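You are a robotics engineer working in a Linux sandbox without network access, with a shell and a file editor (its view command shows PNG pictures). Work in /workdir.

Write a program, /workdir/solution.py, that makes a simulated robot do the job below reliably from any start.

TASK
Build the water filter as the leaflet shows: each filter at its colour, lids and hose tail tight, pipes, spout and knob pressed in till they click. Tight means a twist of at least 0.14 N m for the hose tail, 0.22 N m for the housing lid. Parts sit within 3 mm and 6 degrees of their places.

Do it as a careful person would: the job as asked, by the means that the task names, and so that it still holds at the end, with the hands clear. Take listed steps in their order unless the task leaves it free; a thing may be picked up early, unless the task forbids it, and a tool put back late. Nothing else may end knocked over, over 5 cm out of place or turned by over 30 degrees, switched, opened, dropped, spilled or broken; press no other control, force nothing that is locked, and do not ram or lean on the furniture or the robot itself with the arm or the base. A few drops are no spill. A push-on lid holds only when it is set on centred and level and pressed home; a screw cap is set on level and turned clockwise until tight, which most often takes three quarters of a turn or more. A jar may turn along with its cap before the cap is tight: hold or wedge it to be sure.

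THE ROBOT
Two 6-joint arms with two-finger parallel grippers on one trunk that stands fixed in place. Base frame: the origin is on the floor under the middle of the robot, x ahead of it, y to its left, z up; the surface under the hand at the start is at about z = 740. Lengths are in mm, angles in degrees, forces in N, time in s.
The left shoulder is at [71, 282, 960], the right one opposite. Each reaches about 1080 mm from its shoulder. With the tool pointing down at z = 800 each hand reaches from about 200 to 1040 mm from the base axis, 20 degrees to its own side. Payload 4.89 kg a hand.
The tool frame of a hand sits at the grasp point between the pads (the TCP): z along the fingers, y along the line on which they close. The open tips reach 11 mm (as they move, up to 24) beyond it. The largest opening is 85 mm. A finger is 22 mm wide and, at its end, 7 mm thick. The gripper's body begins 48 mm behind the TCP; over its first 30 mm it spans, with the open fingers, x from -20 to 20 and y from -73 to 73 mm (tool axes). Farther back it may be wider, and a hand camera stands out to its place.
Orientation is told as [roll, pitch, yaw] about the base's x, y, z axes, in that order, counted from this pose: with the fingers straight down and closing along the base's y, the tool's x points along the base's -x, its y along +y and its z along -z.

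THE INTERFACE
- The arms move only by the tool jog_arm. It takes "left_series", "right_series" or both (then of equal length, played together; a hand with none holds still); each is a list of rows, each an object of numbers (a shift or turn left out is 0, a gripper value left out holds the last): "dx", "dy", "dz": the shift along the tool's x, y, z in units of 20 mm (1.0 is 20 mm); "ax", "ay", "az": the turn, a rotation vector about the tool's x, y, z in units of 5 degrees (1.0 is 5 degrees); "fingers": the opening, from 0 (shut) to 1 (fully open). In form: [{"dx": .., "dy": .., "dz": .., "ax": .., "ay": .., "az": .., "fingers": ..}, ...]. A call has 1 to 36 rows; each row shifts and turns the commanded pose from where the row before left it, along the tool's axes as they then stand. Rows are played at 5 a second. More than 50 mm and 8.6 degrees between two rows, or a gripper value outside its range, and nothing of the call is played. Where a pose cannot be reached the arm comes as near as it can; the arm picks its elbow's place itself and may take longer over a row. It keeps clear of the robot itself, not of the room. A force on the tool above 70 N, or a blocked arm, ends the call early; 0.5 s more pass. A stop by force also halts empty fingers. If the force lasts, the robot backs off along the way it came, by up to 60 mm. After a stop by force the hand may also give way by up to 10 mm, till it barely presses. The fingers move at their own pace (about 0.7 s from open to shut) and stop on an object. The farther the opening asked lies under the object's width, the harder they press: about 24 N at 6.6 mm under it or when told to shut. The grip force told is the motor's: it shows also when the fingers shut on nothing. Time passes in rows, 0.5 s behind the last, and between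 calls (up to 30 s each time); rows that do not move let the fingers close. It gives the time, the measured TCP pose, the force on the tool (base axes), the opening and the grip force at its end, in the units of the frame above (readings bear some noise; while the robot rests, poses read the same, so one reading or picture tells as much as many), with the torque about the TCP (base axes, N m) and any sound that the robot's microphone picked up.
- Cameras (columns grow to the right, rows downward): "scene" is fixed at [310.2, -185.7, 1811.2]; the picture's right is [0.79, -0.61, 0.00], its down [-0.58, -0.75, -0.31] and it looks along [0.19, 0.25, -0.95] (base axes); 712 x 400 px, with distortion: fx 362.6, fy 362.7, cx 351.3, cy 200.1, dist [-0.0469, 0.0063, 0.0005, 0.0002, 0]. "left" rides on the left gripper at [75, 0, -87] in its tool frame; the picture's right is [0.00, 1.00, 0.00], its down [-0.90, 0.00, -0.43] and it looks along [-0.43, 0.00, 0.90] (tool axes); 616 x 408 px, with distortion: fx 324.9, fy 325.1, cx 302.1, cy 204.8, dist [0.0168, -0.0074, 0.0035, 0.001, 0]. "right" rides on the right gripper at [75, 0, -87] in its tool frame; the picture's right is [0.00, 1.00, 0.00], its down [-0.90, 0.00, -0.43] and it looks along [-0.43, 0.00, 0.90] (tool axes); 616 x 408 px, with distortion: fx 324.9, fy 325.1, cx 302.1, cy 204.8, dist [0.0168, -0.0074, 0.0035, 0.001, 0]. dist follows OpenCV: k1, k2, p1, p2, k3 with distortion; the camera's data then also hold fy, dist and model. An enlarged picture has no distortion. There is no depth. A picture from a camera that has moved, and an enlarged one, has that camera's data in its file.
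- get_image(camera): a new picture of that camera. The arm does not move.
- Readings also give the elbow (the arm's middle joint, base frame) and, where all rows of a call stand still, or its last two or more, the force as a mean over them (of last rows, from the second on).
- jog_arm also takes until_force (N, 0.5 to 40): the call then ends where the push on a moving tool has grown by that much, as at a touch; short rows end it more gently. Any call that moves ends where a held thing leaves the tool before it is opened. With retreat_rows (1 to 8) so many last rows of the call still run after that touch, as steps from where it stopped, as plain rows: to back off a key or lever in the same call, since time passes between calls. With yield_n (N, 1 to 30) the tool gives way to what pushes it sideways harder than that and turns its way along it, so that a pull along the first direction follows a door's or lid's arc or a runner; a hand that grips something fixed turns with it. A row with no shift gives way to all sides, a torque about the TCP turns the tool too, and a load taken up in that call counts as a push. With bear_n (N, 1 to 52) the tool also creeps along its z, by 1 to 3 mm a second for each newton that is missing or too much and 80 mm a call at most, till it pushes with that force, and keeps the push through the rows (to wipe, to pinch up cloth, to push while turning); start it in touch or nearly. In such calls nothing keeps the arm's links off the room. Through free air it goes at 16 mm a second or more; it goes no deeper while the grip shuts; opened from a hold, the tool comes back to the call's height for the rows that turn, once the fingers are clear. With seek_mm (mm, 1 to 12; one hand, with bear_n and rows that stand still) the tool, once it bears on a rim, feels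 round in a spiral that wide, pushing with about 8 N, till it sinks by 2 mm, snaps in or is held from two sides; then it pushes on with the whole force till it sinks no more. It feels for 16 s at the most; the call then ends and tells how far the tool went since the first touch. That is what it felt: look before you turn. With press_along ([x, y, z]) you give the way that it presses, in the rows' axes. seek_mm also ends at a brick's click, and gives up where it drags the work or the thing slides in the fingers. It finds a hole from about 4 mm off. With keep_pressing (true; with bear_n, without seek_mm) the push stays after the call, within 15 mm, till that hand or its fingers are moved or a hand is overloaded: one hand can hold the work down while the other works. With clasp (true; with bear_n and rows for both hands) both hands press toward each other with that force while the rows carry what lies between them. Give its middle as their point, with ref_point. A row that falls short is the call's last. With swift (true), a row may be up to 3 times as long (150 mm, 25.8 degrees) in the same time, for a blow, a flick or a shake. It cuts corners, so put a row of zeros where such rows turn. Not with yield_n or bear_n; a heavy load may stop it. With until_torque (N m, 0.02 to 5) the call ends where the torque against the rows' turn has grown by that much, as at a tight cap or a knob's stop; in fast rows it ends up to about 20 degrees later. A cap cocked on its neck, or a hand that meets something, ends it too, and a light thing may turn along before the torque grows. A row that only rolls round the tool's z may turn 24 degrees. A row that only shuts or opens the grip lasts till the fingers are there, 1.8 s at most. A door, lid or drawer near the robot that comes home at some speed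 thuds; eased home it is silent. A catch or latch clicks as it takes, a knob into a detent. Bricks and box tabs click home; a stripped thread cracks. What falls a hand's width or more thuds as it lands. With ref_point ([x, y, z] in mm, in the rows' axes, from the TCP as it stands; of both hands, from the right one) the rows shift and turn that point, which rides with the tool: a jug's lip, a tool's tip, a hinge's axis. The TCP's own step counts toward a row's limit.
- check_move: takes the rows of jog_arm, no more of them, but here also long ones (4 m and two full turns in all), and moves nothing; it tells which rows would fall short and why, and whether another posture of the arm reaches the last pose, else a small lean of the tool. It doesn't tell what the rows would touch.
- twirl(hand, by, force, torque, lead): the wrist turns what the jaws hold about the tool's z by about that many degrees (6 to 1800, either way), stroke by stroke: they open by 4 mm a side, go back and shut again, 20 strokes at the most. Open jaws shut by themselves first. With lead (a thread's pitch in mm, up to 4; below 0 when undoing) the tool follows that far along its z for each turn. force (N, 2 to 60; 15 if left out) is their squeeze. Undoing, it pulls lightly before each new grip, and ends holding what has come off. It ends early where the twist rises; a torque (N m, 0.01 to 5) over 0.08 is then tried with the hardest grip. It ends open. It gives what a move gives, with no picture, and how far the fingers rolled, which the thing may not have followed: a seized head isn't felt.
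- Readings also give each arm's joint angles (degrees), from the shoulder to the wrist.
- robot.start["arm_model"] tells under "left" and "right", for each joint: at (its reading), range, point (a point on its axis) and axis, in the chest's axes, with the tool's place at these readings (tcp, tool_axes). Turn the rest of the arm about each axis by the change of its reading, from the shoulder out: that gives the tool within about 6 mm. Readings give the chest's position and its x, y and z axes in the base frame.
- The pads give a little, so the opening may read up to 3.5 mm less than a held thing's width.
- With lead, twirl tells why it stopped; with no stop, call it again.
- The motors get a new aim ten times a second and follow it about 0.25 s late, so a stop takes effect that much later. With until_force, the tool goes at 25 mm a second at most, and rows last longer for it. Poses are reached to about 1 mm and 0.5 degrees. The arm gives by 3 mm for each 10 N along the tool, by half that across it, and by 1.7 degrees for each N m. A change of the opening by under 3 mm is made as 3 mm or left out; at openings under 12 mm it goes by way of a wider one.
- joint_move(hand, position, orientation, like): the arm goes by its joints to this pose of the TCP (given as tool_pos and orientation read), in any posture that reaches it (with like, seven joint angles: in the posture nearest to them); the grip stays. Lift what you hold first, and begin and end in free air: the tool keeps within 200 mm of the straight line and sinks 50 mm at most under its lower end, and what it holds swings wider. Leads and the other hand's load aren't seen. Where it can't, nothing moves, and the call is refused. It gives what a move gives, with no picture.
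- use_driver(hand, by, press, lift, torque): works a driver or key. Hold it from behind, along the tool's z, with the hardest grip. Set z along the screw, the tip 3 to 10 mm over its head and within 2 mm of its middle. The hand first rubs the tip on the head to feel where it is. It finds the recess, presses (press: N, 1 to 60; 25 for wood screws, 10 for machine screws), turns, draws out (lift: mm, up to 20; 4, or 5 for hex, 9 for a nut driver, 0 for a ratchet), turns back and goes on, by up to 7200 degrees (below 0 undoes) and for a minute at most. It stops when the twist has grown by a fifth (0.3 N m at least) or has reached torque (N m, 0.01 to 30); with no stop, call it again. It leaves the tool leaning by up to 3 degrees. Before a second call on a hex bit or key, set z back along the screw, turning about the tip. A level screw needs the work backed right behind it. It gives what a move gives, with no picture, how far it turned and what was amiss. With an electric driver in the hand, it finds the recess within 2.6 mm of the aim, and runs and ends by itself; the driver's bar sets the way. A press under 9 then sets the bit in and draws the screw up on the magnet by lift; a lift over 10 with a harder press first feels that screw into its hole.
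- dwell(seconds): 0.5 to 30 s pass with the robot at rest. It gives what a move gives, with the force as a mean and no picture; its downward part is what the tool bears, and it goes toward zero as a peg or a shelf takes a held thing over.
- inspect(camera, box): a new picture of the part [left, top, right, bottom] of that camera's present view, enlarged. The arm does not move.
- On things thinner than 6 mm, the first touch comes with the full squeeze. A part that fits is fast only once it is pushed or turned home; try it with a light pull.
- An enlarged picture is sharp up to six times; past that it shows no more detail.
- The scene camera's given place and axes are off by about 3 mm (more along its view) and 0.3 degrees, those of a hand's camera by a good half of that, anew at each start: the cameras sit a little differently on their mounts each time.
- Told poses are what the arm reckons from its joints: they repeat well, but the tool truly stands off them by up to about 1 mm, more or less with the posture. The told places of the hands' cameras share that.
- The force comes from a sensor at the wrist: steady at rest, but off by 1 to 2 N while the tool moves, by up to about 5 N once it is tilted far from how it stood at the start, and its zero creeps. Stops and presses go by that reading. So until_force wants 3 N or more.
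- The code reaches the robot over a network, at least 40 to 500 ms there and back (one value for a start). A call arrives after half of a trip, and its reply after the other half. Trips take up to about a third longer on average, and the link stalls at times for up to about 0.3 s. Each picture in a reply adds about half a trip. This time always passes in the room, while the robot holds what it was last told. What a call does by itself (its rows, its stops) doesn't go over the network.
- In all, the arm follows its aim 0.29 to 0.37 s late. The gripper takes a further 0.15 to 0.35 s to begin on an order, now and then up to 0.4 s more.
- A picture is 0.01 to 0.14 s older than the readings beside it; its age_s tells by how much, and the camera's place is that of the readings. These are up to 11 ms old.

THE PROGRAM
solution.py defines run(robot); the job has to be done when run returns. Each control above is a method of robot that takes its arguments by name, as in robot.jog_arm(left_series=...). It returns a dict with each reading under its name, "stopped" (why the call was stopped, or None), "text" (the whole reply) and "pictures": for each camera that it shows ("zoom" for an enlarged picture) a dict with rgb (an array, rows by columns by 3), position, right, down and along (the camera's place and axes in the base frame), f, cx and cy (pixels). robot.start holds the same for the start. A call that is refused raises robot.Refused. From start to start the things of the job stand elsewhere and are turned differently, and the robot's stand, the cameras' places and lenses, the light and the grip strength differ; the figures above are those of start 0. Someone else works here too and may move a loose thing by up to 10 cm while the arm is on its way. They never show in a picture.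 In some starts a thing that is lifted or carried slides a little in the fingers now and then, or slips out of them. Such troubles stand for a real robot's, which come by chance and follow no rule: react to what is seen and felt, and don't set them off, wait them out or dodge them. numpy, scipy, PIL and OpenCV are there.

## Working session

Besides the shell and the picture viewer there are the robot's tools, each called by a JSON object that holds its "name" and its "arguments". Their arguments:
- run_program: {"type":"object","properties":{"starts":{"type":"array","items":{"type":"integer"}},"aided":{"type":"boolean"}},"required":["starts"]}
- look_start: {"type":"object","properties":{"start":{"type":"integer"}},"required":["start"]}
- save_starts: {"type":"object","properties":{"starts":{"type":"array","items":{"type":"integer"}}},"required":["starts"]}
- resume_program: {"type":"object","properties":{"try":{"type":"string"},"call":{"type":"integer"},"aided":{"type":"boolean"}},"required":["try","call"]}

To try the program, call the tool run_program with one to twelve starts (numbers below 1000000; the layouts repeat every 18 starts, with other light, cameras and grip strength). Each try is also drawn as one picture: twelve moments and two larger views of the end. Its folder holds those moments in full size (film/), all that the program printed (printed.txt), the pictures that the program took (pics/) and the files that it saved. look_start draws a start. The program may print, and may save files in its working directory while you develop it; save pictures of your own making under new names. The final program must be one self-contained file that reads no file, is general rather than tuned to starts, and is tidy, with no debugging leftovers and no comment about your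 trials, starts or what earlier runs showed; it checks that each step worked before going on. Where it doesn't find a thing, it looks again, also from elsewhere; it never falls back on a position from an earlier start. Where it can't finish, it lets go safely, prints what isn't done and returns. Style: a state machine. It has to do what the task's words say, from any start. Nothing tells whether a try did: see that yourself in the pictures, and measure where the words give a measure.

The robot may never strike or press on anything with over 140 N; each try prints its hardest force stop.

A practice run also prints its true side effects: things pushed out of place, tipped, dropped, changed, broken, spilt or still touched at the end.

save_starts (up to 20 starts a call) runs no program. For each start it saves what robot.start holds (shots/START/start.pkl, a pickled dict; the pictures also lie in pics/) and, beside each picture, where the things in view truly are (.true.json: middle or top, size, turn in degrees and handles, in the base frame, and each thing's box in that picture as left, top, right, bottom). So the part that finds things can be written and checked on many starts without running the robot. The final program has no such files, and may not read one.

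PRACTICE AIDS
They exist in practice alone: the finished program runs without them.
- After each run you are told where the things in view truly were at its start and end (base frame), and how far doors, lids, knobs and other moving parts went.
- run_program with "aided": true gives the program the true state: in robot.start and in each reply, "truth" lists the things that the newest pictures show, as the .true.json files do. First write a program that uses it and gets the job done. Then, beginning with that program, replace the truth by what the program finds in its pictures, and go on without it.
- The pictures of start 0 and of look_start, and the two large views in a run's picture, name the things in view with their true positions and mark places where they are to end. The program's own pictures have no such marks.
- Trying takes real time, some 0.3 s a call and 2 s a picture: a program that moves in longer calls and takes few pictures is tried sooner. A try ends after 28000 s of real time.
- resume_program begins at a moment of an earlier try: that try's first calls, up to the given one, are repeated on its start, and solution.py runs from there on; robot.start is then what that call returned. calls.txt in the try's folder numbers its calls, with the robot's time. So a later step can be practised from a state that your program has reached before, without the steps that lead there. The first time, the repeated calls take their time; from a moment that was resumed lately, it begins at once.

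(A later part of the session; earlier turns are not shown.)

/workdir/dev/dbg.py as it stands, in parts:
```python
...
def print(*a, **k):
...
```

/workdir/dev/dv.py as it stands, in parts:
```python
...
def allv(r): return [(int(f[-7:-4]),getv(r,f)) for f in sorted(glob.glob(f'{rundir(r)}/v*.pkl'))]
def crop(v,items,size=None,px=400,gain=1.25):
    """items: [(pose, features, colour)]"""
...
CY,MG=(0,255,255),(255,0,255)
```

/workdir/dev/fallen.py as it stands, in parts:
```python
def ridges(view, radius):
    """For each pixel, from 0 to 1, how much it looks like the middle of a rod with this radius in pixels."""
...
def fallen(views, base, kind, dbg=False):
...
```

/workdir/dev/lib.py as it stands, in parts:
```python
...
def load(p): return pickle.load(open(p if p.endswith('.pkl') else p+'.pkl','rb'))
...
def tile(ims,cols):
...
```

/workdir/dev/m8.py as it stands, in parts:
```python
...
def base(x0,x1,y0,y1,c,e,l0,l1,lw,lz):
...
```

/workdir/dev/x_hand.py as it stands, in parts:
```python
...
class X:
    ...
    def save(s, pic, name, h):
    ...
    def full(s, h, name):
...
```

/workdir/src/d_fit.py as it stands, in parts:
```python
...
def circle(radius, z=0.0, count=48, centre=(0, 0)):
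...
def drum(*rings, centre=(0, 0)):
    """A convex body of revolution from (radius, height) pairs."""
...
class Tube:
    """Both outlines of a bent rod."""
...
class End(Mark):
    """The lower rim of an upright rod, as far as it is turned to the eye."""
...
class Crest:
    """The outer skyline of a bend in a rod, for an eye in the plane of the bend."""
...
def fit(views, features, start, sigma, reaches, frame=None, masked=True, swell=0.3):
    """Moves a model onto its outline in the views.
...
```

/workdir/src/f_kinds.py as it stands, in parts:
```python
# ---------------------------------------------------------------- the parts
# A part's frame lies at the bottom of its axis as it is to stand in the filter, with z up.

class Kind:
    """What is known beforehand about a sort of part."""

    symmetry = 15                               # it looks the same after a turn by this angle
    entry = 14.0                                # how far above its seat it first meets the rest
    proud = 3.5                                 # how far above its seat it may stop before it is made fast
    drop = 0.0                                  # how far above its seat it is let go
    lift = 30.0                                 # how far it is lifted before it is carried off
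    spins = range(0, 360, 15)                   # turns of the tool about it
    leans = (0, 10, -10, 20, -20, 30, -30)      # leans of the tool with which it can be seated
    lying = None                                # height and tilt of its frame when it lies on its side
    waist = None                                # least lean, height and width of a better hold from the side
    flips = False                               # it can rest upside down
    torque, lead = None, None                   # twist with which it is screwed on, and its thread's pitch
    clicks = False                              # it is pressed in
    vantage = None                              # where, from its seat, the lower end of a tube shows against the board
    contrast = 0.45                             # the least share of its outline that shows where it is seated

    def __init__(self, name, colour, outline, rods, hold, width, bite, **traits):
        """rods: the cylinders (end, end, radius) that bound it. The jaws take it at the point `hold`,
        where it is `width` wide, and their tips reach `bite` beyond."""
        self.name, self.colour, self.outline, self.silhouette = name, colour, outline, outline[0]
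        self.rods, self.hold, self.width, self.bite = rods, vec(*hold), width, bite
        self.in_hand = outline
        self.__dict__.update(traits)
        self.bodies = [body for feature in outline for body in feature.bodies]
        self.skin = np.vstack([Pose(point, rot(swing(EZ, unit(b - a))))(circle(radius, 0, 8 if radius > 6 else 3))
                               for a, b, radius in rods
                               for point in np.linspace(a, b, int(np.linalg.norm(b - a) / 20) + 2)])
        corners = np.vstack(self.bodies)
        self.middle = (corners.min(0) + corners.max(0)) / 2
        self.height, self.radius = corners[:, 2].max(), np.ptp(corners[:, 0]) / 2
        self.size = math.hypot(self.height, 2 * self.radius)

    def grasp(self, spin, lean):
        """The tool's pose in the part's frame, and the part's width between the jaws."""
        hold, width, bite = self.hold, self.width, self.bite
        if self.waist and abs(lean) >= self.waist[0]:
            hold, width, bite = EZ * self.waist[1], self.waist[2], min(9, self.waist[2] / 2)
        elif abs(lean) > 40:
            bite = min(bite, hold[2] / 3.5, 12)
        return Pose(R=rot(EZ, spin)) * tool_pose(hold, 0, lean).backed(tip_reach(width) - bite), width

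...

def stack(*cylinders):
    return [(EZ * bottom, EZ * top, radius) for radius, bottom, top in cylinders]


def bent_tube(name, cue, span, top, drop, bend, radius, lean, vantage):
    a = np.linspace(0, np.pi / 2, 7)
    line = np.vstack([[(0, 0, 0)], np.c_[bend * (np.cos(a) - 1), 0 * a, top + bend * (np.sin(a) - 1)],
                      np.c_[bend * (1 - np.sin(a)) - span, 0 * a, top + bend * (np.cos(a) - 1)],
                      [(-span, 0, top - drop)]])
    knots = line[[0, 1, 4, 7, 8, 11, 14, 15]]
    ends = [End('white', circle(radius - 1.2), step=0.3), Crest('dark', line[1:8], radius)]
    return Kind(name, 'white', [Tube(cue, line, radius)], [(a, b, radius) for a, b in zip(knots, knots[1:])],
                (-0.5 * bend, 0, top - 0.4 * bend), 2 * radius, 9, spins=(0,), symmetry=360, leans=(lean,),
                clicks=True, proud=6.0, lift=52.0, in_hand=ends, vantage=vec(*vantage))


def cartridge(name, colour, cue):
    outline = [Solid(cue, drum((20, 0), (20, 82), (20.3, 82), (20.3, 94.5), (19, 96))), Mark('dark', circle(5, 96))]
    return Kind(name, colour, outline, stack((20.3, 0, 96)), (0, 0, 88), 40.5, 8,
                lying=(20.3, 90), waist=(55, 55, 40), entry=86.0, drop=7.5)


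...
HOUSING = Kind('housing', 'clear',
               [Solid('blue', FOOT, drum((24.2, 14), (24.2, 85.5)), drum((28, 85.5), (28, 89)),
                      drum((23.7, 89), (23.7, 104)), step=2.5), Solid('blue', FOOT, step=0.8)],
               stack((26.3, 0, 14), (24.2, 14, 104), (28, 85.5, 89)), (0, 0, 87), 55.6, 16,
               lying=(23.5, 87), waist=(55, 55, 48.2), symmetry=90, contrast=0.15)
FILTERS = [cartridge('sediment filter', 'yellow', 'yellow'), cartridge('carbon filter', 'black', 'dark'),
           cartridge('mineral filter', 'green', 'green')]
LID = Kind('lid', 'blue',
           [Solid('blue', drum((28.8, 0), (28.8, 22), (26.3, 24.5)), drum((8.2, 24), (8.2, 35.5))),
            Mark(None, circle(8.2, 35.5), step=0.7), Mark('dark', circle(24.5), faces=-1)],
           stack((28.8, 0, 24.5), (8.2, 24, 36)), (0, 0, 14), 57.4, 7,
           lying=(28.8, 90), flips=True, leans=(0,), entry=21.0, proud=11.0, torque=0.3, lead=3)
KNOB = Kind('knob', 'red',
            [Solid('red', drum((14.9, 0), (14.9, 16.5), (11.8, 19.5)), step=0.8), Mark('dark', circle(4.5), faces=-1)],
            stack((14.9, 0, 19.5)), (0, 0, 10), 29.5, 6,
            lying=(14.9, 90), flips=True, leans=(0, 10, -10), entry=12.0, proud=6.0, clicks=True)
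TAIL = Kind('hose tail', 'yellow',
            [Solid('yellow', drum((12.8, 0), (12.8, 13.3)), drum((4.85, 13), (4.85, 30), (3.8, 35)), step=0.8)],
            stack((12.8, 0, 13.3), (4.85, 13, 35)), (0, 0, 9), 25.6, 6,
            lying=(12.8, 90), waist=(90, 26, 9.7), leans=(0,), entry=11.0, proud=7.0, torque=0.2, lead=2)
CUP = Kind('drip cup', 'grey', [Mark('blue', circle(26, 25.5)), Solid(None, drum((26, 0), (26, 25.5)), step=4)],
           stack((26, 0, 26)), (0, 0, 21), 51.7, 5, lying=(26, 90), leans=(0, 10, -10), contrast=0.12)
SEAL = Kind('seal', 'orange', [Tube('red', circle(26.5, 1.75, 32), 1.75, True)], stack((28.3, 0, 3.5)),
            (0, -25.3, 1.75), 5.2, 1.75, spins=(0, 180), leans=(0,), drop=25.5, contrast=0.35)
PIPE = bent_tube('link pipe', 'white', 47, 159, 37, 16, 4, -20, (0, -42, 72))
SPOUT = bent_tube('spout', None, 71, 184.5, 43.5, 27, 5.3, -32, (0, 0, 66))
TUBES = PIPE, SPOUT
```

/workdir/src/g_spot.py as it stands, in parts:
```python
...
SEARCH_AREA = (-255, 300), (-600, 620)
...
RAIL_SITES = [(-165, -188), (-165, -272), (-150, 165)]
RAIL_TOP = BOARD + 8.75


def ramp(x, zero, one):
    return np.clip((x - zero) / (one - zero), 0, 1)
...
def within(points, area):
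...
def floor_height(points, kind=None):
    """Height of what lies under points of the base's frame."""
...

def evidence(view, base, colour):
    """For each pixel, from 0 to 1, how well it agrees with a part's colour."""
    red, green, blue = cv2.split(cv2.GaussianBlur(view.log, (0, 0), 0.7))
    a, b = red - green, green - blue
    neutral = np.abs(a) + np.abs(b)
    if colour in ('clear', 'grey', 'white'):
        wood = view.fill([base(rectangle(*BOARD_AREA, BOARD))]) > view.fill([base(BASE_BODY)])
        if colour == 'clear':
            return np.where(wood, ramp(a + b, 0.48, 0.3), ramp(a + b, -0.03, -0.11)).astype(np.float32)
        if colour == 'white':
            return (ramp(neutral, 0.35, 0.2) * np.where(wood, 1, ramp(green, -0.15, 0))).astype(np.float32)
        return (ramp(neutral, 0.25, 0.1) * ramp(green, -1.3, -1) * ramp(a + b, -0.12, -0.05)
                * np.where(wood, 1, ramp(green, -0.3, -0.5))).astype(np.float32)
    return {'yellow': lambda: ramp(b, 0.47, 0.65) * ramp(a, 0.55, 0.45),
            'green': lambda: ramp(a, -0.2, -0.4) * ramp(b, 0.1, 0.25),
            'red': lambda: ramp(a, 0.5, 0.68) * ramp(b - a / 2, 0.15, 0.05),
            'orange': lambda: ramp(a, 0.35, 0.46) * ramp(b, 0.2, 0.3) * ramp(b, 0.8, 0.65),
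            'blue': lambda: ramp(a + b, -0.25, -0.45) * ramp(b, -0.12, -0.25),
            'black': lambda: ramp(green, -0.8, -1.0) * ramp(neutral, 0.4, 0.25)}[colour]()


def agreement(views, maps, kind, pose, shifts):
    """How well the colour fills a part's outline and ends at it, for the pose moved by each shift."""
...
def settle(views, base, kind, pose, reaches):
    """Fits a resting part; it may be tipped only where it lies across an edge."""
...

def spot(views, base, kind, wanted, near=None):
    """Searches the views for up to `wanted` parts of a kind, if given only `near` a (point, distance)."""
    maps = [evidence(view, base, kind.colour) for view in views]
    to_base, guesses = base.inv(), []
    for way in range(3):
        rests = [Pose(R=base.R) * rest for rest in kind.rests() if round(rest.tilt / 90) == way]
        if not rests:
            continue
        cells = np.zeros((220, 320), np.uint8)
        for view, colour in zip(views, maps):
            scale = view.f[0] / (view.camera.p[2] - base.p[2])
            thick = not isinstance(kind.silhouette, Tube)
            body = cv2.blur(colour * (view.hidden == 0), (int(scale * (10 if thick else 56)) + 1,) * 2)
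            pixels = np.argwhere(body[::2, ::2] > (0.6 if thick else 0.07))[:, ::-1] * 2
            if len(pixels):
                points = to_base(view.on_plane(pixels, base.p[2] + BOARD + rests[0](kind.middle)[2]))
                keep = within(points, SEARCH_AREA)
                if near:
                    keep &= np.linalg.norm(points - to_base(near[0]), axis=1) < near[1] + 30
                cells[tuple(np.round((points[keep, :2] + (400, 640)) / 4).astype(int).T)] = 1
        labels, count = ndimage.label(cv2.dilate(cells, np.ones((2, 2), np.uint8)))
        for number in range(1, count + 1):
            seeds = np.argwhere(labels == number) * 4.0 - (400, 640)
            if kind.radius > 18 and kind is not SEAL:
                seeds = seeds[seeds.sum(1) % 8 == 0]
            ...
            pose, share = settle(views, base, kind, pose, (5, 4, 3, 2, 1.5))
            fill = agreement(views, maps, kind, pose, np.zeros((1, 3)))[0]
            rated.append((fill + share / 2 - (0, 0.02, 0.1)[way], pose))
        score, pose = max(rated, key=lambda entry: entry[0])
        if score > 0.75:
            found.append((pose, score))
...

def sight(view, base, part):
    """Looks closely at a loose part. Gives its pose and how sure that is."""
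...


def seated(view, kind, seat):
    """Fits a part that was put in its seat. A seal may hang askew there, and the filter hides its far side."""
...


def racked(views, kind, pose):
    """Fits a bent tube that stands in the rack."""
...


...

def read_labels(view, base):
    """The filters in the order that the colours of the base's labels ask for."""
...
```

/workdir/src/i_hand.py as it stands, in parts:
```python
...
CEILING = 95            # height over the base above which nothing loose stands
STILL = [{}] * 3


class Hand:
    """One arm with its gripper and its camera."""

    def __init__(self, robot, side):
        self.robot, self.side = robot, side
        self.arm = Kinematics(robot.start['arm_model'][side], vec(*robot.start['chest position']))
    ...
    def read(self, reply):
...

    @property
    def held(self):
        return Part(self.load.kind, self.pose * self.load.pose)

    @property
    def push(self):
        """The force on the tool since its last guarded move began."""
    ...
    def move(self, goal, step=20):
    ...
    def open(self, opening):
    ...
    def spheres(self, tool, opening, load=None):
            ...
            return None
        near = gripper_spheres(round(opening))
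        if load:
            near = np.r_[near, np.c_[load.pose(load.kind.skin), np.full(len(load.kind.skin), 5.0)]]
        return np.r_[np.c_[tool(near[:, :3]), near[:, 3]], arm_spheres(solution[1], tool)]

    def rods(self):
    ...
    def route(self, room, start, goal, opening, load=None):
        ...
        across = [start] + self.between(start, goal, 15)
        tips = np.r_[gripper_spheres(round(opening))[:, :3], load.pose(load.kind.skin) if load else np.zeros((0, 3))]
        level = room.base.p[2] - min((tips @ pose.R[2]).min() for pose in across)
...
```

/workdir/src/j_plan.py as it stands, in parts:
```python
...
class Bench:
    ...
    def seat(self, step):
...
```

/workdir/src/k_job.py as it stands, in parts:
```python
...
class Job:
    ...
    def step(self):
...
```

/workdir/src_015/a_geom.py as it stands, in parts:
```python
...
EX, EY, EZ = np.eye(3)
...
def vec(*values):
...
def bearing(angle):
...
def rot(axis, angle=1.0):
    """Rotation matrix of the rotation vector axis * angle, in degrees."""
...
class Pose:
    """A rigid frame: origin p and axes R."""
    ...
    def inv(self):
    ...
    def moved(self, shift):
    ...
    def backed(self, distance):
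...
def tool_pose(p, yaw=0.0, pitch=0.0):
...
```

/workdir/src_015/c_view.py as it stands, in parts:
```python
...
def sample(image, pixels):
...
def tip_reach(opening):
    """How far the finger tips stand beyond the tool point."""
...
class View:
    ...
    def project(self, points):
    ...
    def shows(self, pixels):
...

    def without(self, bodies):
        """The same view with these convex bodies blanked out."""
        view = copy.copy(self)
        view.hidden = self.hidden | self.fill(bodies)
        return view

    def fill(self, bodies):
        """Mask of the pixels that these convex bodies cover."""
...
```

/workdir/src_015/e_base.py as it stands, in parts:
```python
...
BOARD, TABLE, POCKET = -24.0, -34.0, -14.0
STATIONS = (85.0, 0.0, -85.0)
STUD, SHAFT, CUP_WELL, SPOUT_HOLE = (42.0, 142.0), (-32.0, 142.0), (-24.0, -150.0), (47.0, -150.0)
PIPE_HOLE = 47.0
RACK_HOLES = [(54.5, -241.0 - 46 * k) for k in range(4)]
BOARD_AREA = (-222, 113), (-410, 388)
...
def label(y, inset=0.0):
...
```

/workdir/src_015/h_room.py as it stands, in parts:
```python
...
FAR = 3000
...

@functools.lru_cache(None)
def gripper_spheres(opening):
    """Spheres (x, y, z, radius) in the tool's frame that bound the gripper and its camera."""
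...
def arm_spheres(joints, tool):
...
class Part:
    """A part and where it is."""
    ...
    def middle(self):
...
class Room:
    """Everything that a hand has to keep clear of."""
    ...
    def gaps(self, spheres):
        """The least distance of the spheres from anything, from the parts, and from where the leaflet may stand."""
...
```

View /workdir/dev/v.png

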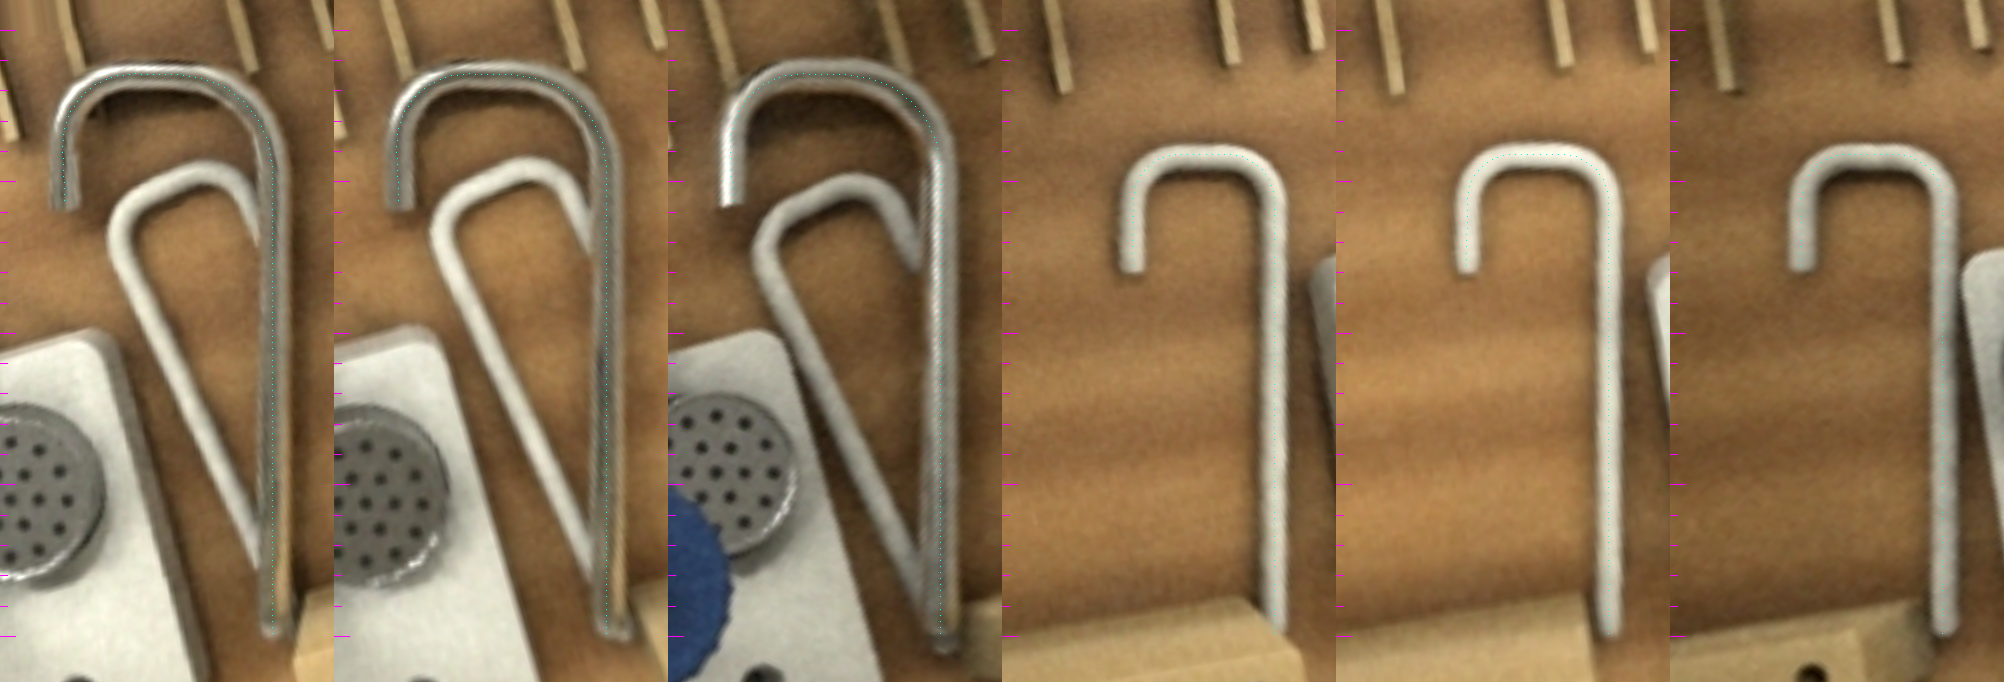

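```bash
cd /workdir; cp -r src src_020; python3 - <<'E'
p='src/f_kinds.py'; s=open(p).read()
s=s.replace('''# A part's frame lies at the bottom of its axis as it is to stand in the filter, with z up.

class Kind:''','''# A part's frame lies at the bottom of its axis as it is to stand in the filter, with z up.
# A way to hold a part is a spin of the tool about that axis and a lean of the tool away from it.

LEANS = (0, *(sign * lean for lean in (10, 20, 30, 45, 55, 70, 90, 110, 135, 160) for sign in (1, -1)))


class Kind:''')
s=s.replace('''    spins = range(0, 360, 15)                   # turns of the tool about it
''','''    spins = range(0, 360, 15)                   # spins of the tool with which it can be held
''')
s=s.replace('''        self.__dict__.update(traits)
''','''        self.__dict__.update(traits)
        self.seating = list(itertools.product(self.spins, self.leans))
''')
s=s.replace('''    def grasp(self, spin, lean):
        """The tool's pose in''','''    def handling(self):
        """All the ways to hold it."""
        return itertools.product(self.spins, LEANS)

    def grasp(self, spin, lean):
        """The tool's pose in''')
old=s[s.index("def bent_tube("):s.index("def cartridge(")]
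s=s.replace(old,'')
s=s.replace('''def stack(*cylinders):''','''class BentTube(Kind):
    """A tube bent into a J, with its hook towards -x. It is seated by its bend, and stood up by its long leg."""

    spins, symmetry, clicks, proud, lift = (0,), 360, True, 6.0, 52.0

    def __init__(self, name, cue, span, top, drop, bends, radius, lean, vantage):
        a, (first, second) = np.linspace(0, np.pi / 2, 7), bends
        line = np.vstack([[(0, 0, 0)], np.c_[first * (np.cos(a) - 1), 0 * a, top + first * (np.sin(a) - 1)],
                          np.c_[second * (1 - np.sin(a)) - span, 0 * a, top + second * (np.cos(a) - 1)],
                          [(-span, 0, top - drop)]])
        knots, bend = line[[0, 1, 4, 7, 8, 11, 14, 15]], np.mean(bends)
        ends = [End('white', circle(radius - 1.2), step=0.3), Crest('dark', line[1:8], radius)]
        super().__init__(name, 'rod', [Tube(cue, line, radius)], [(a, b, radius) for a, b in zip(knots, knots[1:])],
                         (-0.5 * bend, 0, top - 0.4 * bend), 2 * radius, 9,
                         leans=(lean,), in_hand=ends, vantage=vec(*vantage))
        self.neck = EZ * (top - first - 14)

    def handling(self):
        hook, fingers = Room(Pose(), self.rods[1:]), gripper_spheres(round(self.width + 14))
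        return [way for way in itertools.product(Kind.spins, (30, -30, 45, -45, 55, -55))
                if hook.gaps(placed(self.grasp(*way)[0], fingers))[1] > 1]

    def grasp(self, spin, lean):
        if (spin, lean) in self.seating:
            return super().grasp(spin, lean)
        slant = math.radians(abs(lean))
        bite = (3 - 11 * math.cos(slant)) / math.sin(slant)     # the tips' lower corner is 3 mm past the leg's axis
        tool = tool_pose(self.neck, 0, lean).backed(tip_reach(self.width) - bite)
        return Pose(R=rot(EZ, spin)) * tool, self.width


def stack(*cylinders):''')
s=s.replace("PIPE = bent_tube('link pipe', 'white', 47, 159, 37, 16, 4, -20, (0, -42, 72))","PIPE = BentTube('link pipe', 'white', 47, 159, 37, (16, 16), 4, -20, (0, -42, 72))")
s=s.replace("SPOUT = bent_tube('spout', None, 71, 184.5, 43.5, 27, 5.3, -32, (0, 0, 66))","SPOUT = BentTube('spout', None, 70, 185, 43.5, (31, 23), 5.3, -32, (0, 0, 66))")
open(p,'w').write(s)

p='src/h_room.py'; s=open(p).read()
s=s.replace('''@functools.lru_cache(None)''','''def placed(pose, spheres):
    return np.c_[pose(spheres[:, :3]), spheres[:, 3]]


@functools.lru_cache(None)''')
s=s.replace('''    @property
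    def rods(self):''','''    @property
    def spheres(self):
        return np.c_[self.pose(self.kind.skin), np.full(len(self.kind.skin), 5.0)]

    @property
    def rods(self):''')
open(p,'w').write(s)

p='src/i_hand.py'; s=open(p).read()
s=s.replace('''        near = gripper_spheres(round(opening))
        if load:
            near = np.r_[near, np.c_[load.pose(load.kind.skin), np.full(len(load.kind.skin), 5.0)]]
        return np.r_[np.c_[tool(near[:, :3]), near[:, 3]], arm_spheres(solution[1], tool)]
''','''        return np.r_[placed(tool, burden(opening, load)), arm_spheres(solution[1], tool)]
''')
s=s.replace("tips = np.r_[gripper_spheres(round(opening))[:, :3], load.pose(load.kind.skin) if load else np.zeros((0, 3))]","tips = burden(opening, load)[:, :3]")
s=s.replace('''STILL = [{}] * 3

''','''STILL = [{}] * 3


def burden(opening, load):
    """Spheres round the gripper and its load, in the tool's frame."""
    return np.r_[gripper_spheres(round(opening)), load.spheres] if load else gripper_spheres(round(opening))

''')
open(p,'w').write(s)

p='src/c_view.py'; s=open(p).read()
s=s.replace('''    def without(self, bodies):
        """The same view with these convex bodies blanked out."""
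        view = copy.copy(self)
        view.hidden = self.hidden | self.fill(bodies)
''','''    def without(self, bodies, spared=0):
        """The same view with these convex bodies blanked out, but for the pixels of a mask."""
        view = copy.copy(self)
        view.hidden = self.hidden | (self.fill(bodies) > spared)
''')
open(p,'w').write(s)

p='src/e_base.py'; s=open(p).read()
s=s.replace("RACK_HOLES = [(54.5, -241.0 - 46 * k) for k in range(4)]","RACK_HOLES = [(54.5, -241.0 - 46 * k, -21.0) for k in range(4)]")
open(p,'w').write(s)

p='src/g_spot.py'; s=open(p).read()
s=s.replace('''def evidence(view, base, colour):''','''def ridges(view, radii):
    """For each pixel, from 0 to 1, how much it looks like the middle of a rod with one of these radii in pixels."""
    slopes = [cv2.Sobel(cv2.GaussianBlur(view.log, (0, 0), 0.6), -1, *order) / 8 for order in ((1, 0), (0, 1))]
    best = np.zeros(view.size[::-1], np.float32)
    for angle in range(0, 180, 15):
        (x, y, _), line = bearing(angle), np.zeros((9, 9), np.float32)
        cv2.line(line, (round(4 - 4 * y), round(4 + 4 * x)), (round(4 + 4 * y), round(4 - 4 * x)), 1.0)
        across, along = (np.linalg.norm(a * slopes[0] + b * slopes[1], axis=2) for a, b in ((x, y), (-y, x)))
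        edge = cv2.filter2D(np.clip((across - along) / 0.08, -1, 1).astype(np.float32), -1, line / line.sum())
        for radius in radii:
            best = np.maximum(best, np.minimum(*(ndimage.shift(edge, (r * y, r * x), order=1) for r in (-radius, radius))))
    return best


def evidence(view, base, colour):''')
s=s.replace('''    if colour in ('clear', 'grey', 'white'):
''','''    if colour == 'rod':
        radii = 4.3 * view.f[0] / (view.camera.p[2] - base.p[2] + vec(50, -70))
        return ridges(view, radii) * ramp(neutral, 0.7, 0.35).astype(np.float32)
    if colour in ('clear', 'grey'):
''')
s=s.replace('''        if colour == 'white':
            return (ramp(neutral, 0.35, 0.2) * np.where(wood, 1, ramp(green, -0.15, 0))).astype(np.float32)
''','')
old=s[s.index("def sight("):s.index("def seated(")]
new='''def rating(views, maps, kind, pose, share):
    """How sure it is that a part is there, from its colour and the share of its outline that was found."""
    if kind in TUBES:
        return 1.3 * share
    return agreement(views, maps, kind, pose, np.zeros((1, 3)))[0] + share / 2


def climb(support, kind, count):
    """Poses at which a part's shape best fills a volume, found by random steps from random beginnings."""
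    if isinstance(kind.silhouette, Tube):
        points = kind.silhouette.points[::5]
        weights = 1 + 0.7 * (points[:, 0] < -1) * (kind in TUBES)
    else:
        out = kind.skin - kind.middle
        out /= np.linalg.norm(out, axis=1, keepdims=True)
        points, weights = np.r_[kind.skin - 4 * out, kind.skin + 8 * out], np.repeat((1, -0.7), len(out))
    apply = lambda R, v: np.einsum('nij,nj->ni', R, v)
    rate = lambda p, R: ndimage.map_coordinates(support, (np.einsum('nij,kj->ink', R, points) + p.T[..., None]) / VOXEL,
                                                order=1) @ weights
    dice, pivot = np.random.default_rng(0), EZ * kind.middle[2]
    peaks = np.argwhere(support > 0.1)
    if len(peaks) < 5:
        return []
    odds = support[tuple(peaks.T)].astype(float) ** 3
    R = Rotation.random(100000, random_state=0).as_matrix()
    p = dice.choice(peaks, len(R), p=odds / odds.sum()) * VOXEL - apply(R, dice.choice(points[weights > 0], len(R)))
    score = rate(p, R)
    for size in np.geomspace(3000, 150, 250).astype(int):
        keep = np.argsort(-score)[:size]
        p, R, score = p[keep], R[keep], score[keep]
        turn, shift = dice.normal(0, 1, (2, size, 3)) * dice.choice((0.5, 1, 2.5, 6), (size, 1))
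        leap = dice.random(size) < 0.35
        turn[leap], shift[leap] = dice.normal(0, 1, (2, leap.sum(), 1)) * [[120 * EZ], [20 * EZ]]
        turn = Rotation.from_rotvec(turn, degrees=True).as_matrix()
        turn[leap & (dice.random(size) < 0.3)] *= (1, -1, -1)
        q, S = p + apply(R, pivot + shift - turn @ pivot), R @ turn
        new = rate(q, S)
        better = new > score
        p[better], R[better], score[better] = q[better], S[better], new[better]
    poses, marks = [], points if kind in TUBES else vec(-30, 30)[:, None] * EZ + pivot
    for k in np.argsort(-score):
        pose = Pose(p[k], R[k])
        if all(np.linalg.norm(pose(marks) - other(marks), axis=1).mean() > 10 for other in poses):
            poses.append(pose)
    return poses[:count]


def spot_fallen(views, base, kind, others, guesses):
    """Searches the views for a part that may rest at any angle, on or against others. Gives its pose and rating."""
    maps = [evidence(view, base, kind.colour) for view in views]
    alike = [body for part in others if part.kind.colour == kind.colour for body in part.bodies]
    views = [view.without(alike).without([body for part in others for body in part.bodies],
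                                         cv2.dilate(colour, np.ones((5, 5))) > 0.5) for view, colour in zip(views, maps)]
    corner, far = np.transpose([*SEARCH_AREA, (TABLE, 200 if kind in TUBES else 160)])
    cells = np.indices(((far - corner) / VOXEL).astype(int)).transpose(1, 2, 3, 0) * VOXEL + corner
    total, count, points = 0, 1, base(cells)
    for view, colour in zip(views, maps):
        pixels = view.project(points)
        seen = view.shows(pixels)
        total, count = total + sample(cv2.GaussianBlur(colour, (0, 0), 0.9), pixels) * seen, count + seen
    support = (total / count * (cells[..., 2] > floor_height(cells) - 6)) ** 1.5
    poses = [base * pose.moved(corner) for pose in climb(support, kind, 4)]
    if kind not in TUBES:
        about_middle = lambda turn: Pose(kind.middle, turn) * Pose(-kind.middle)
        poses = [pose * about_middle(rot(EZ, roll) @ rot(EX, flip)) for pose in poses[:2] for flip in (0, 180)
                 for roll in ((0, 30, 60) if kind is HOUSING else (0,))]
    rated = [(None, 0)]
    for pose in poses + guesses:
        turn = 4 if kind in TUBES else 10
        pose, share = fit(views, kind.outline, pose, (4, 4, 5, turn, turn, turn), (6, 4, 3, 2, 1.5, 1.2), Pose(pose(kind.middle)))
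        rated.append((pose, rating(views, maps, kind, pose, share)))
    return max(rated, key=lambda entry: entry[1])


def sight(view, base, part):
    """Looks closely at a loose part. Gives its pose and how sure that is."""
    kind = part.kind
    pose, share = settle([view], base, kind, part.pose, (5, 3, 2, 1.5, 1))
    return pose, rating([view], [evidence(view, base, kind.colour)], kind, pose, share)


'''
s=s.replace(old,new)
s=s.replace('''            fill = agreement(views, maps, kind, pose, np.zeros((1, 3)))[0]
            rated.append((fill + share / 2 - (0, 0.02, 0.1)[way], pose))
''','''            rated.append((rating(views, maps, kind, pose, share) - (0, 0.02, 0.1)[way], pose))
''')
s=s.replace('''def spot(views, base, kind, wanted, near=None):
    """Searches the views for up to `wanted` parts of a kind, if given only `near` a (point, distance)."""''','''def spot(views, base, kind, wanted):
    """Searches the views for up to `wanted` parts of a kind that rest on a level face."""''')
s=s.replace('''                if near:
                    keep &= np.linalg.norm(points - to_base(near[0]), axis=1) < near[1] + 30
''','')
s=s.replace("RAIL_TOP = BOARD + 8.75\n","RAIL_TOP = BOARD + 8.75\nVOXEL = 4.0\nSURE = 0.75         # the least rating of a part that counts as found\n").replace("if score > 0.75:","if score > SURE:")
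old=s[s.index("def racked("):s.index("def read_labels(")]
new='''def spot_racked(views, base, kind, wanted):
    """Looks for up to `wanted` bent tubes that stand in their holes of the rack."""
    above, found = Tube(None, np.r_[[EZ * 45], kind.silhouette.line[1:]], kind.silhouette.radius), []
    for hole in RACK_HOLES[3:] if kind is SPOUT else RACK_HOLES[:3]:
        guess = base * Pose(hole, rot(EY, -0.7))
        pose, share = fit(views, [above], guess, (0.3, 0.3, 0.2, 0.15, 0.05, 2), (4, 3, 2, 1.2), Pose(guess(EZ * 22)))
        if share > 0.35:
            found.append((pose, share + 0.5))
    return sorted(found, key=lambda entry: -entry[1])[:wanted]


def find_parts(views, base, steps, upset=None):
    """Searches the views for a loose part for each open step. A part of the kind `upset` may have fallen."""
    built = [Part(step.kind, base * step.seat) for step in steps if step.done]
    wanted = [step.kind for step in steps if not step.done]
    fixed = [base(label(y, -2)) for y in STATIONS] + [base(drum((7, 0), (7, 13), centre=c)) for c in (STUD, SHAFT)]
    views = [view.without(fixed) for view in views]
    kinds = [kind for kind in (*FILTERS, LID, KNOB, TAIL, SEAL, CUP, HOUSING, *TUBES) if kind in wanted]
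    ratings = {}
    for kind in kinds:
        rest = [view.without([body for part in built + list(ratings) if kind not in TUBES or part.kind not in TUBES
                              for body in part.bodies]) for view in views]
        for pose, rated in (spot_racked if kind in TUBES else spot)(rest, base, kind, wanted.count(kind)):
            ratings[Part(kind, pose)] = rated
    for kind in kinds:
        own = [part for part in ratings if part.kind is kind]
        weakest = min(own, key=ratings.get) if len(own) == wanted.count(kind) else None
        if kind is upset or not weakest:
            seats = [base * step.seat for step in steps if step.kind is kind and not step.done]
            pose, rated = spot_fallen(views, base, kind, built + [part for part in ratings if part is not weakest], seats)
            if rated > (ratings[weakest] + 0.08 if weakest else SURE):
                ratings.pop(weakest, None)
                ratings[Part(kind, pose)] = rated
    return list(ratings)


'''
s=s.replace(old,new)
open(p,'w').write(s)
E
cat > dev/p12.py <<'E'
exec(open('/workdir/dev/dv.py').read())
vs=[v for n,v in allv(sys.argv[1]) if v.state=='carry']
ims=[]; known=[]
for g in range(0,len(vs),6):
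    views=vs[g:g+6]; j=views[0].job; kind=j.move.part.kind; base=j.bench.base
    others=known+j.bench.loose+[Part(s.kind,j.bench.seat(s)) for s in j.bench.steps if s.done and s.kind not in TUBES]
    t=time.time(); pose,r=spot_fallen(views,base,kind,others,[j.move.goal])
    print(kind.name, round(time.time()-t,1),np.round(base.inv()(pose(kind.middle))),round(pose.tilt),round(r,2))
    known.append(Part(kind,pose))
    print('  world',np.round(pose(kind.middle),1),[t['centre'] for t in views[0].truth if 'pipe' in t['name']], 'absent:',round(spot_fallen(views,base,kind,others+known,[])[1],2))
    for v in views[::2]: ims.append(crop(v,[(pose,kind.outline,CY)],px=300))
save(tile(ims,6))
E
python3 dev/p12.py 020
```

```text
link pipe 4.1 [222. -20.  -3.] 90 0.94
  world [ 802.4 -100.8  771. ] [[597.0, 6.0, 844.0], [611.0, -367.0, 835.0]] absent: 0.48
link pipe 3.7 [ -27. -107.    1.] 94 1.06
  world [ 553.1 -187.2  775.3] [[597.0, 6.0, 844.0], [551.0, -188.0, 774.0]] absent: 0.63
link pipe 3.8 [ -26. -229.  -19.] 90 1.26
  world [ 553.8 -309.1  755.4] [[597.0, 6.0, 844.0], [551.0, -188.0, 774.0]] absent: 1.01
spout 4.0 [ -51. -206.  -10.] 90 0.96
  world [ 529.4 -285.8  764. ] [[597.0, 6.0, 844.0], [551.0, -188.0, 774.0]] absent: 0.73
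```

View /workdir/dev/v.png

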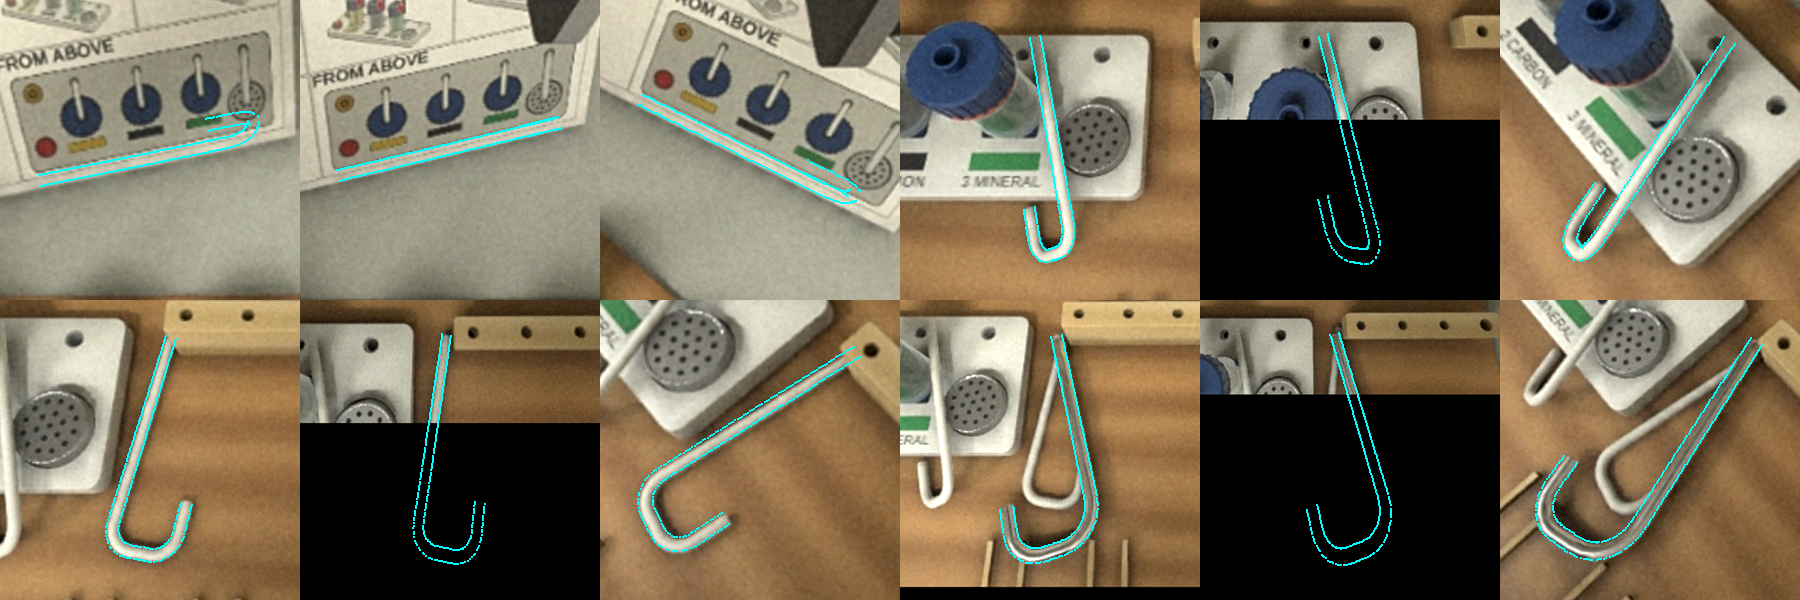

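```bash
cd /workdir; python3 - <<'E'
p='src/g_spot.py'; s=open(p).read()
s=s.replace('''    support = (total / count * (cells[..., 2] > floor_height(cells) - 6)) ** 1.5
''','''    free = (cells[..., 2] > floor_height(cells) - 6) & ~within(cells, ((150 if kind in TUBES else 200, FAR), (-400, 340)))
    support = (total / count * free) ** 1.5
''')
s=s.replace("        rated.append((pose, rating(views, maps, kind, pose, share)))\n    return max(rated, key=lambda entry: entry[1])","        rated.append((pose, rating(views, maps, kind, pose, share)))\n    #DBG\n    return max(rated, key=lambda entry: entry[1])")
open(p,'w').write(s)
E
sed -i 's/#DBG/print([(np.round(base.inv()(p(kind.middle))).tolist(),round(p.tilt),round(r,2)) for p,r in rated[1:]])/' src/g_spot.py; python3 dev/p12.py 020
```

```text
[([23.0, 88.0, 68.0], 13, 0.69), ([41.0, 82.0, 75.0], 32, 0.5), ([5.0, 89.0, 66.0], 7, 0.62), ([118.0, -155.0, -11.0], 88, 0.38), ([23.0, 87.0, 68.0], 4, 0.4)]
link pipe 4.2 [23. 88. 68.] 13 0.69
[([119.0, -7.0, -12.0], 93, 0.36), ([115.0, -71.0, -8.0], 90, 0.35), ([118.0, -26.0, -11.0], 87, 0.35), ([117.0, -165.0, -9.0], 89, 0.37)]
  world [602.8   8.  841.8] [[597.0, 6.0, 844.0], [611.0, -367.0, 835.0]] absent: 0.37
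[([-27.0, -107.0, 0.0], 94, 1.04), ([-27.0, -107.0, 1.0], 94, 1.06), ([-27.0, -126.0, 15.0], 107, 0.38), ([-28.0, -111.0, 10.0], 102, 0.61), ([22.0, -3.0, 61.0], 5, 0.25)]
link pipe 4.1 [ -27. -107.    1.] 94 1.06
[([119.0, -27.0, -14.0], 93, 0.38), ([119.0, -67.0, -15.0], 93, 0.36), ([118.0, 69.0, -12.0], 86, 0.34), ([114.0, -43.0, -6.0], 93, 0.38)]
  world [ 553.1 -187.1  775.1] [[597.0, 6.0, 844.0], [551.0, -188.0, 774.0]] absent: 0.38
[([-26.0, -229.0, -19.0], 90, 1.26), ([-25.0, -223.0, -3.0], 90, 0.95), ([-29.0, -220.0, 1.0], 109, 0.6), ([-21.0, -215.0, 3.0], 90, 0.97), ([26.0, -84.0, 70.0], 3, 0.26)]
link pipe 4.1 [ -26. -229.  -19.] 90 1.26
[([-38.0, -163.0, 79.0], 162, 0.33), ([-15.0, -138.0, 71.0], 147, 0.32), ([-20.0, -149.0, 73.0], 158, 0.33), ([-22.0, -154.0, 83.0], 162, 0.46)]
  world [ 553.8 -309.1  755.5] [[597.0, 6.0, 844.0], [551.0, -188.0, 774.0]] absent: 0.46
[([-51.0, -206.0, -10.0], 90, 0.96), ([-51.0, -204.0, -2.0], 95, 0.82), ([-48.0, -208.0, 5.0], 90, 0.9), ([-58.0, -197.0, 14.0], 108, 0.62), ([11.0, -151.0, 77.0], 1, 0.42)]
spout 3.9 [ -51. -206.  -10.] 90 0.96
[([-27.0, -89.0, -3.0], 92, 0.7), ([107.0, -10.0, 14.0], 94, 0.66), ([-26.0, -90.0, 6.0], 94, 0.53), ([109.0, -19.0, 15.0], 92, 0.7)]
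  world [ 529.4 -285.8  764. ] [[597.0, 6.0, 844.0], [551.0, -188.0, 774.0]] absent: 0.7
```

View /workdir/dev/v.png

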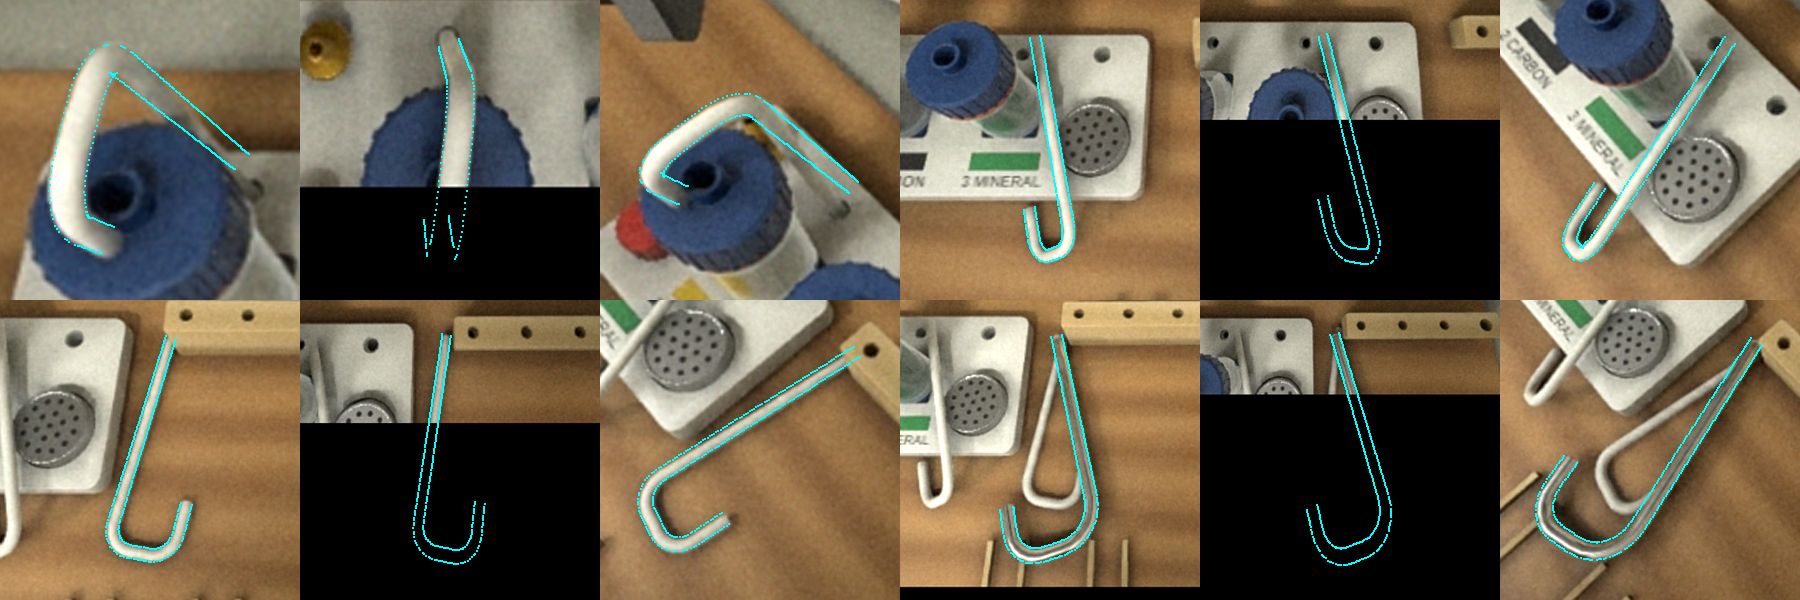

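```bash
cd /workdir; python3 - <<'E'
p='src/f_kinds.py'; s=open(p).read()
s=s.replace("def __init__(self, name, cue, span,","def __init__(self, name, span,").replace("[Tube(cue, line, radius)]","[Tube(None, line, radius)]").replace("'link pipe', 'white', 47","'link pipe', 47").replace("'spout', None, 70","'spout', 70")
open(p,'w').write(s)
p='src/g_spot.py'; s=open(p).read()
s=s.replace("round(p.tilt),round(r,2)) for","round(p.tilt),round(r/1.3,2),round(float(agreement(views,maps,kind,p,np.zeros((1,3)))[0]),2)) for")
open(p,'w').write(s)
E
python3 dev/p12.py 020
```

```text
[([23.0, 88.0, 68.0], 13, 0.59, 0.47), ([44.0, 82.0, 77.0], 35, 0.44, 0.42), ([7.0, 90.0, 66.0], 6, 0.59, 0.44), ([112.0, -155.0, -10.0], 81, 0.53, 0.38), ([24.0, 87.0, 68.0], 6, 0.48, 0.27)]
link pipe 4.2 [ 7. 90. 66.] 6 0.77
[([110.0, -68.0, 1.0], 90, 0.55, 0.43), ([112.0, -3.0, 3.0], 91, 0.58, 0.44), ([109.0, -22.0, 2.0], 91, 0.58, 0.41), ([110.0, -66.0, 1.0], 92, 0.55, 0.46)]
  world [586.8   9.5 840.3] [[597.0, 6.0, 844.0], [611.0, -367.0, 835.0]] absent: 0.76
[([-27.0, -107.0, 0.0], 93, 0.82, 0.58), ([-27.0, -107.0, 1.0], 94, 0.83, 0.58), ([-27.0, -126.0, 15.0], 107, 0.42, 0.34), ([-30.0, -107.0, 13.0], 104, 0.49, 0.38), ([23.0, 0.0, 63.0], 0, 0.35, 0.07)]
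link pipe 4.2 [ -27. -107.    1.] 94 1.08
[([111.0, -28.0, 1.0], 91, 0.53, 0.45), ([110.0, -20.0, 0.0], 91, 0.54, 0.42), ([110.0, -74.0, 1.0], 91, 0.57, 0.43), ([110.0, -89.0, 1.0], 91, 0.59, 0.45)]
  world [ 553.1 -187.1  774.7] [[597.0, 6.0, 844.0], [551.0, -188.0, 774.0]] absent: 0.77
[([-26.0, -229.0, -19.0], 90, 0.96, 0.77), ([-22.0, -219.0, 1.0], 90, 0.77, 0.6), ([-26.0, -229.0, -19.0], 90, 0.96, 0.77), ([-28.0, -222.0, -2.0], 106, 0.54, 0.45), ([23.0, -87.0, 66.0], 2, 0.38, 0.03)]
link pipe 4.8 [ -26. -229.  -19.] 90 1.25
[([-35.0, -154.0, 73.0], 155, 0.48, 0.23), ([-13.0, -139.0, 68.0], 155, 0.41, 0.28), ([-21.0, -151.0, 77.0], 161, 0.44, 0.15), ([-37.0, -140.0, 62.0], 146, 0.52, 0.25)]
  world [ 553.8 -309.1  755. ] [[597.0, 6.0, 844.0], [551.0, -188.0, 774.0]] absent: 0.68
[([-51.0, -206.0, -9.0], 91, 0.72, 0.73), ([-47.0, -208.0, 6.0], 90, 0.7, 0.62), ([-51.0, -206.0, -12.0], 89, 0.72, 0.73), ([-52.0, -202.0, 2.0], 97, 0.58, 0.57), ([11.0, -151.0, 77.0], 1, 0.32, 0.05)]
spout 5.1 [ -51. -206.  -12.] 89 0.94
[([-27.0, -89.0, -3.0], 92, 0.55, 0.29), ([107.0, -11.0, 14.0], 94, 0.51, 0.45), ([107.0, -31.0, 13.0], 92, 0.54, 0.45), ([-27.0, -152.0, 89.0], 156, 0.5, 0.23)]
  world [ 529.2 -285.7  762.4] [[597.0, 6.0, 844.0], [551.0, -188.0, 774.0]] absent: 0.71
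```

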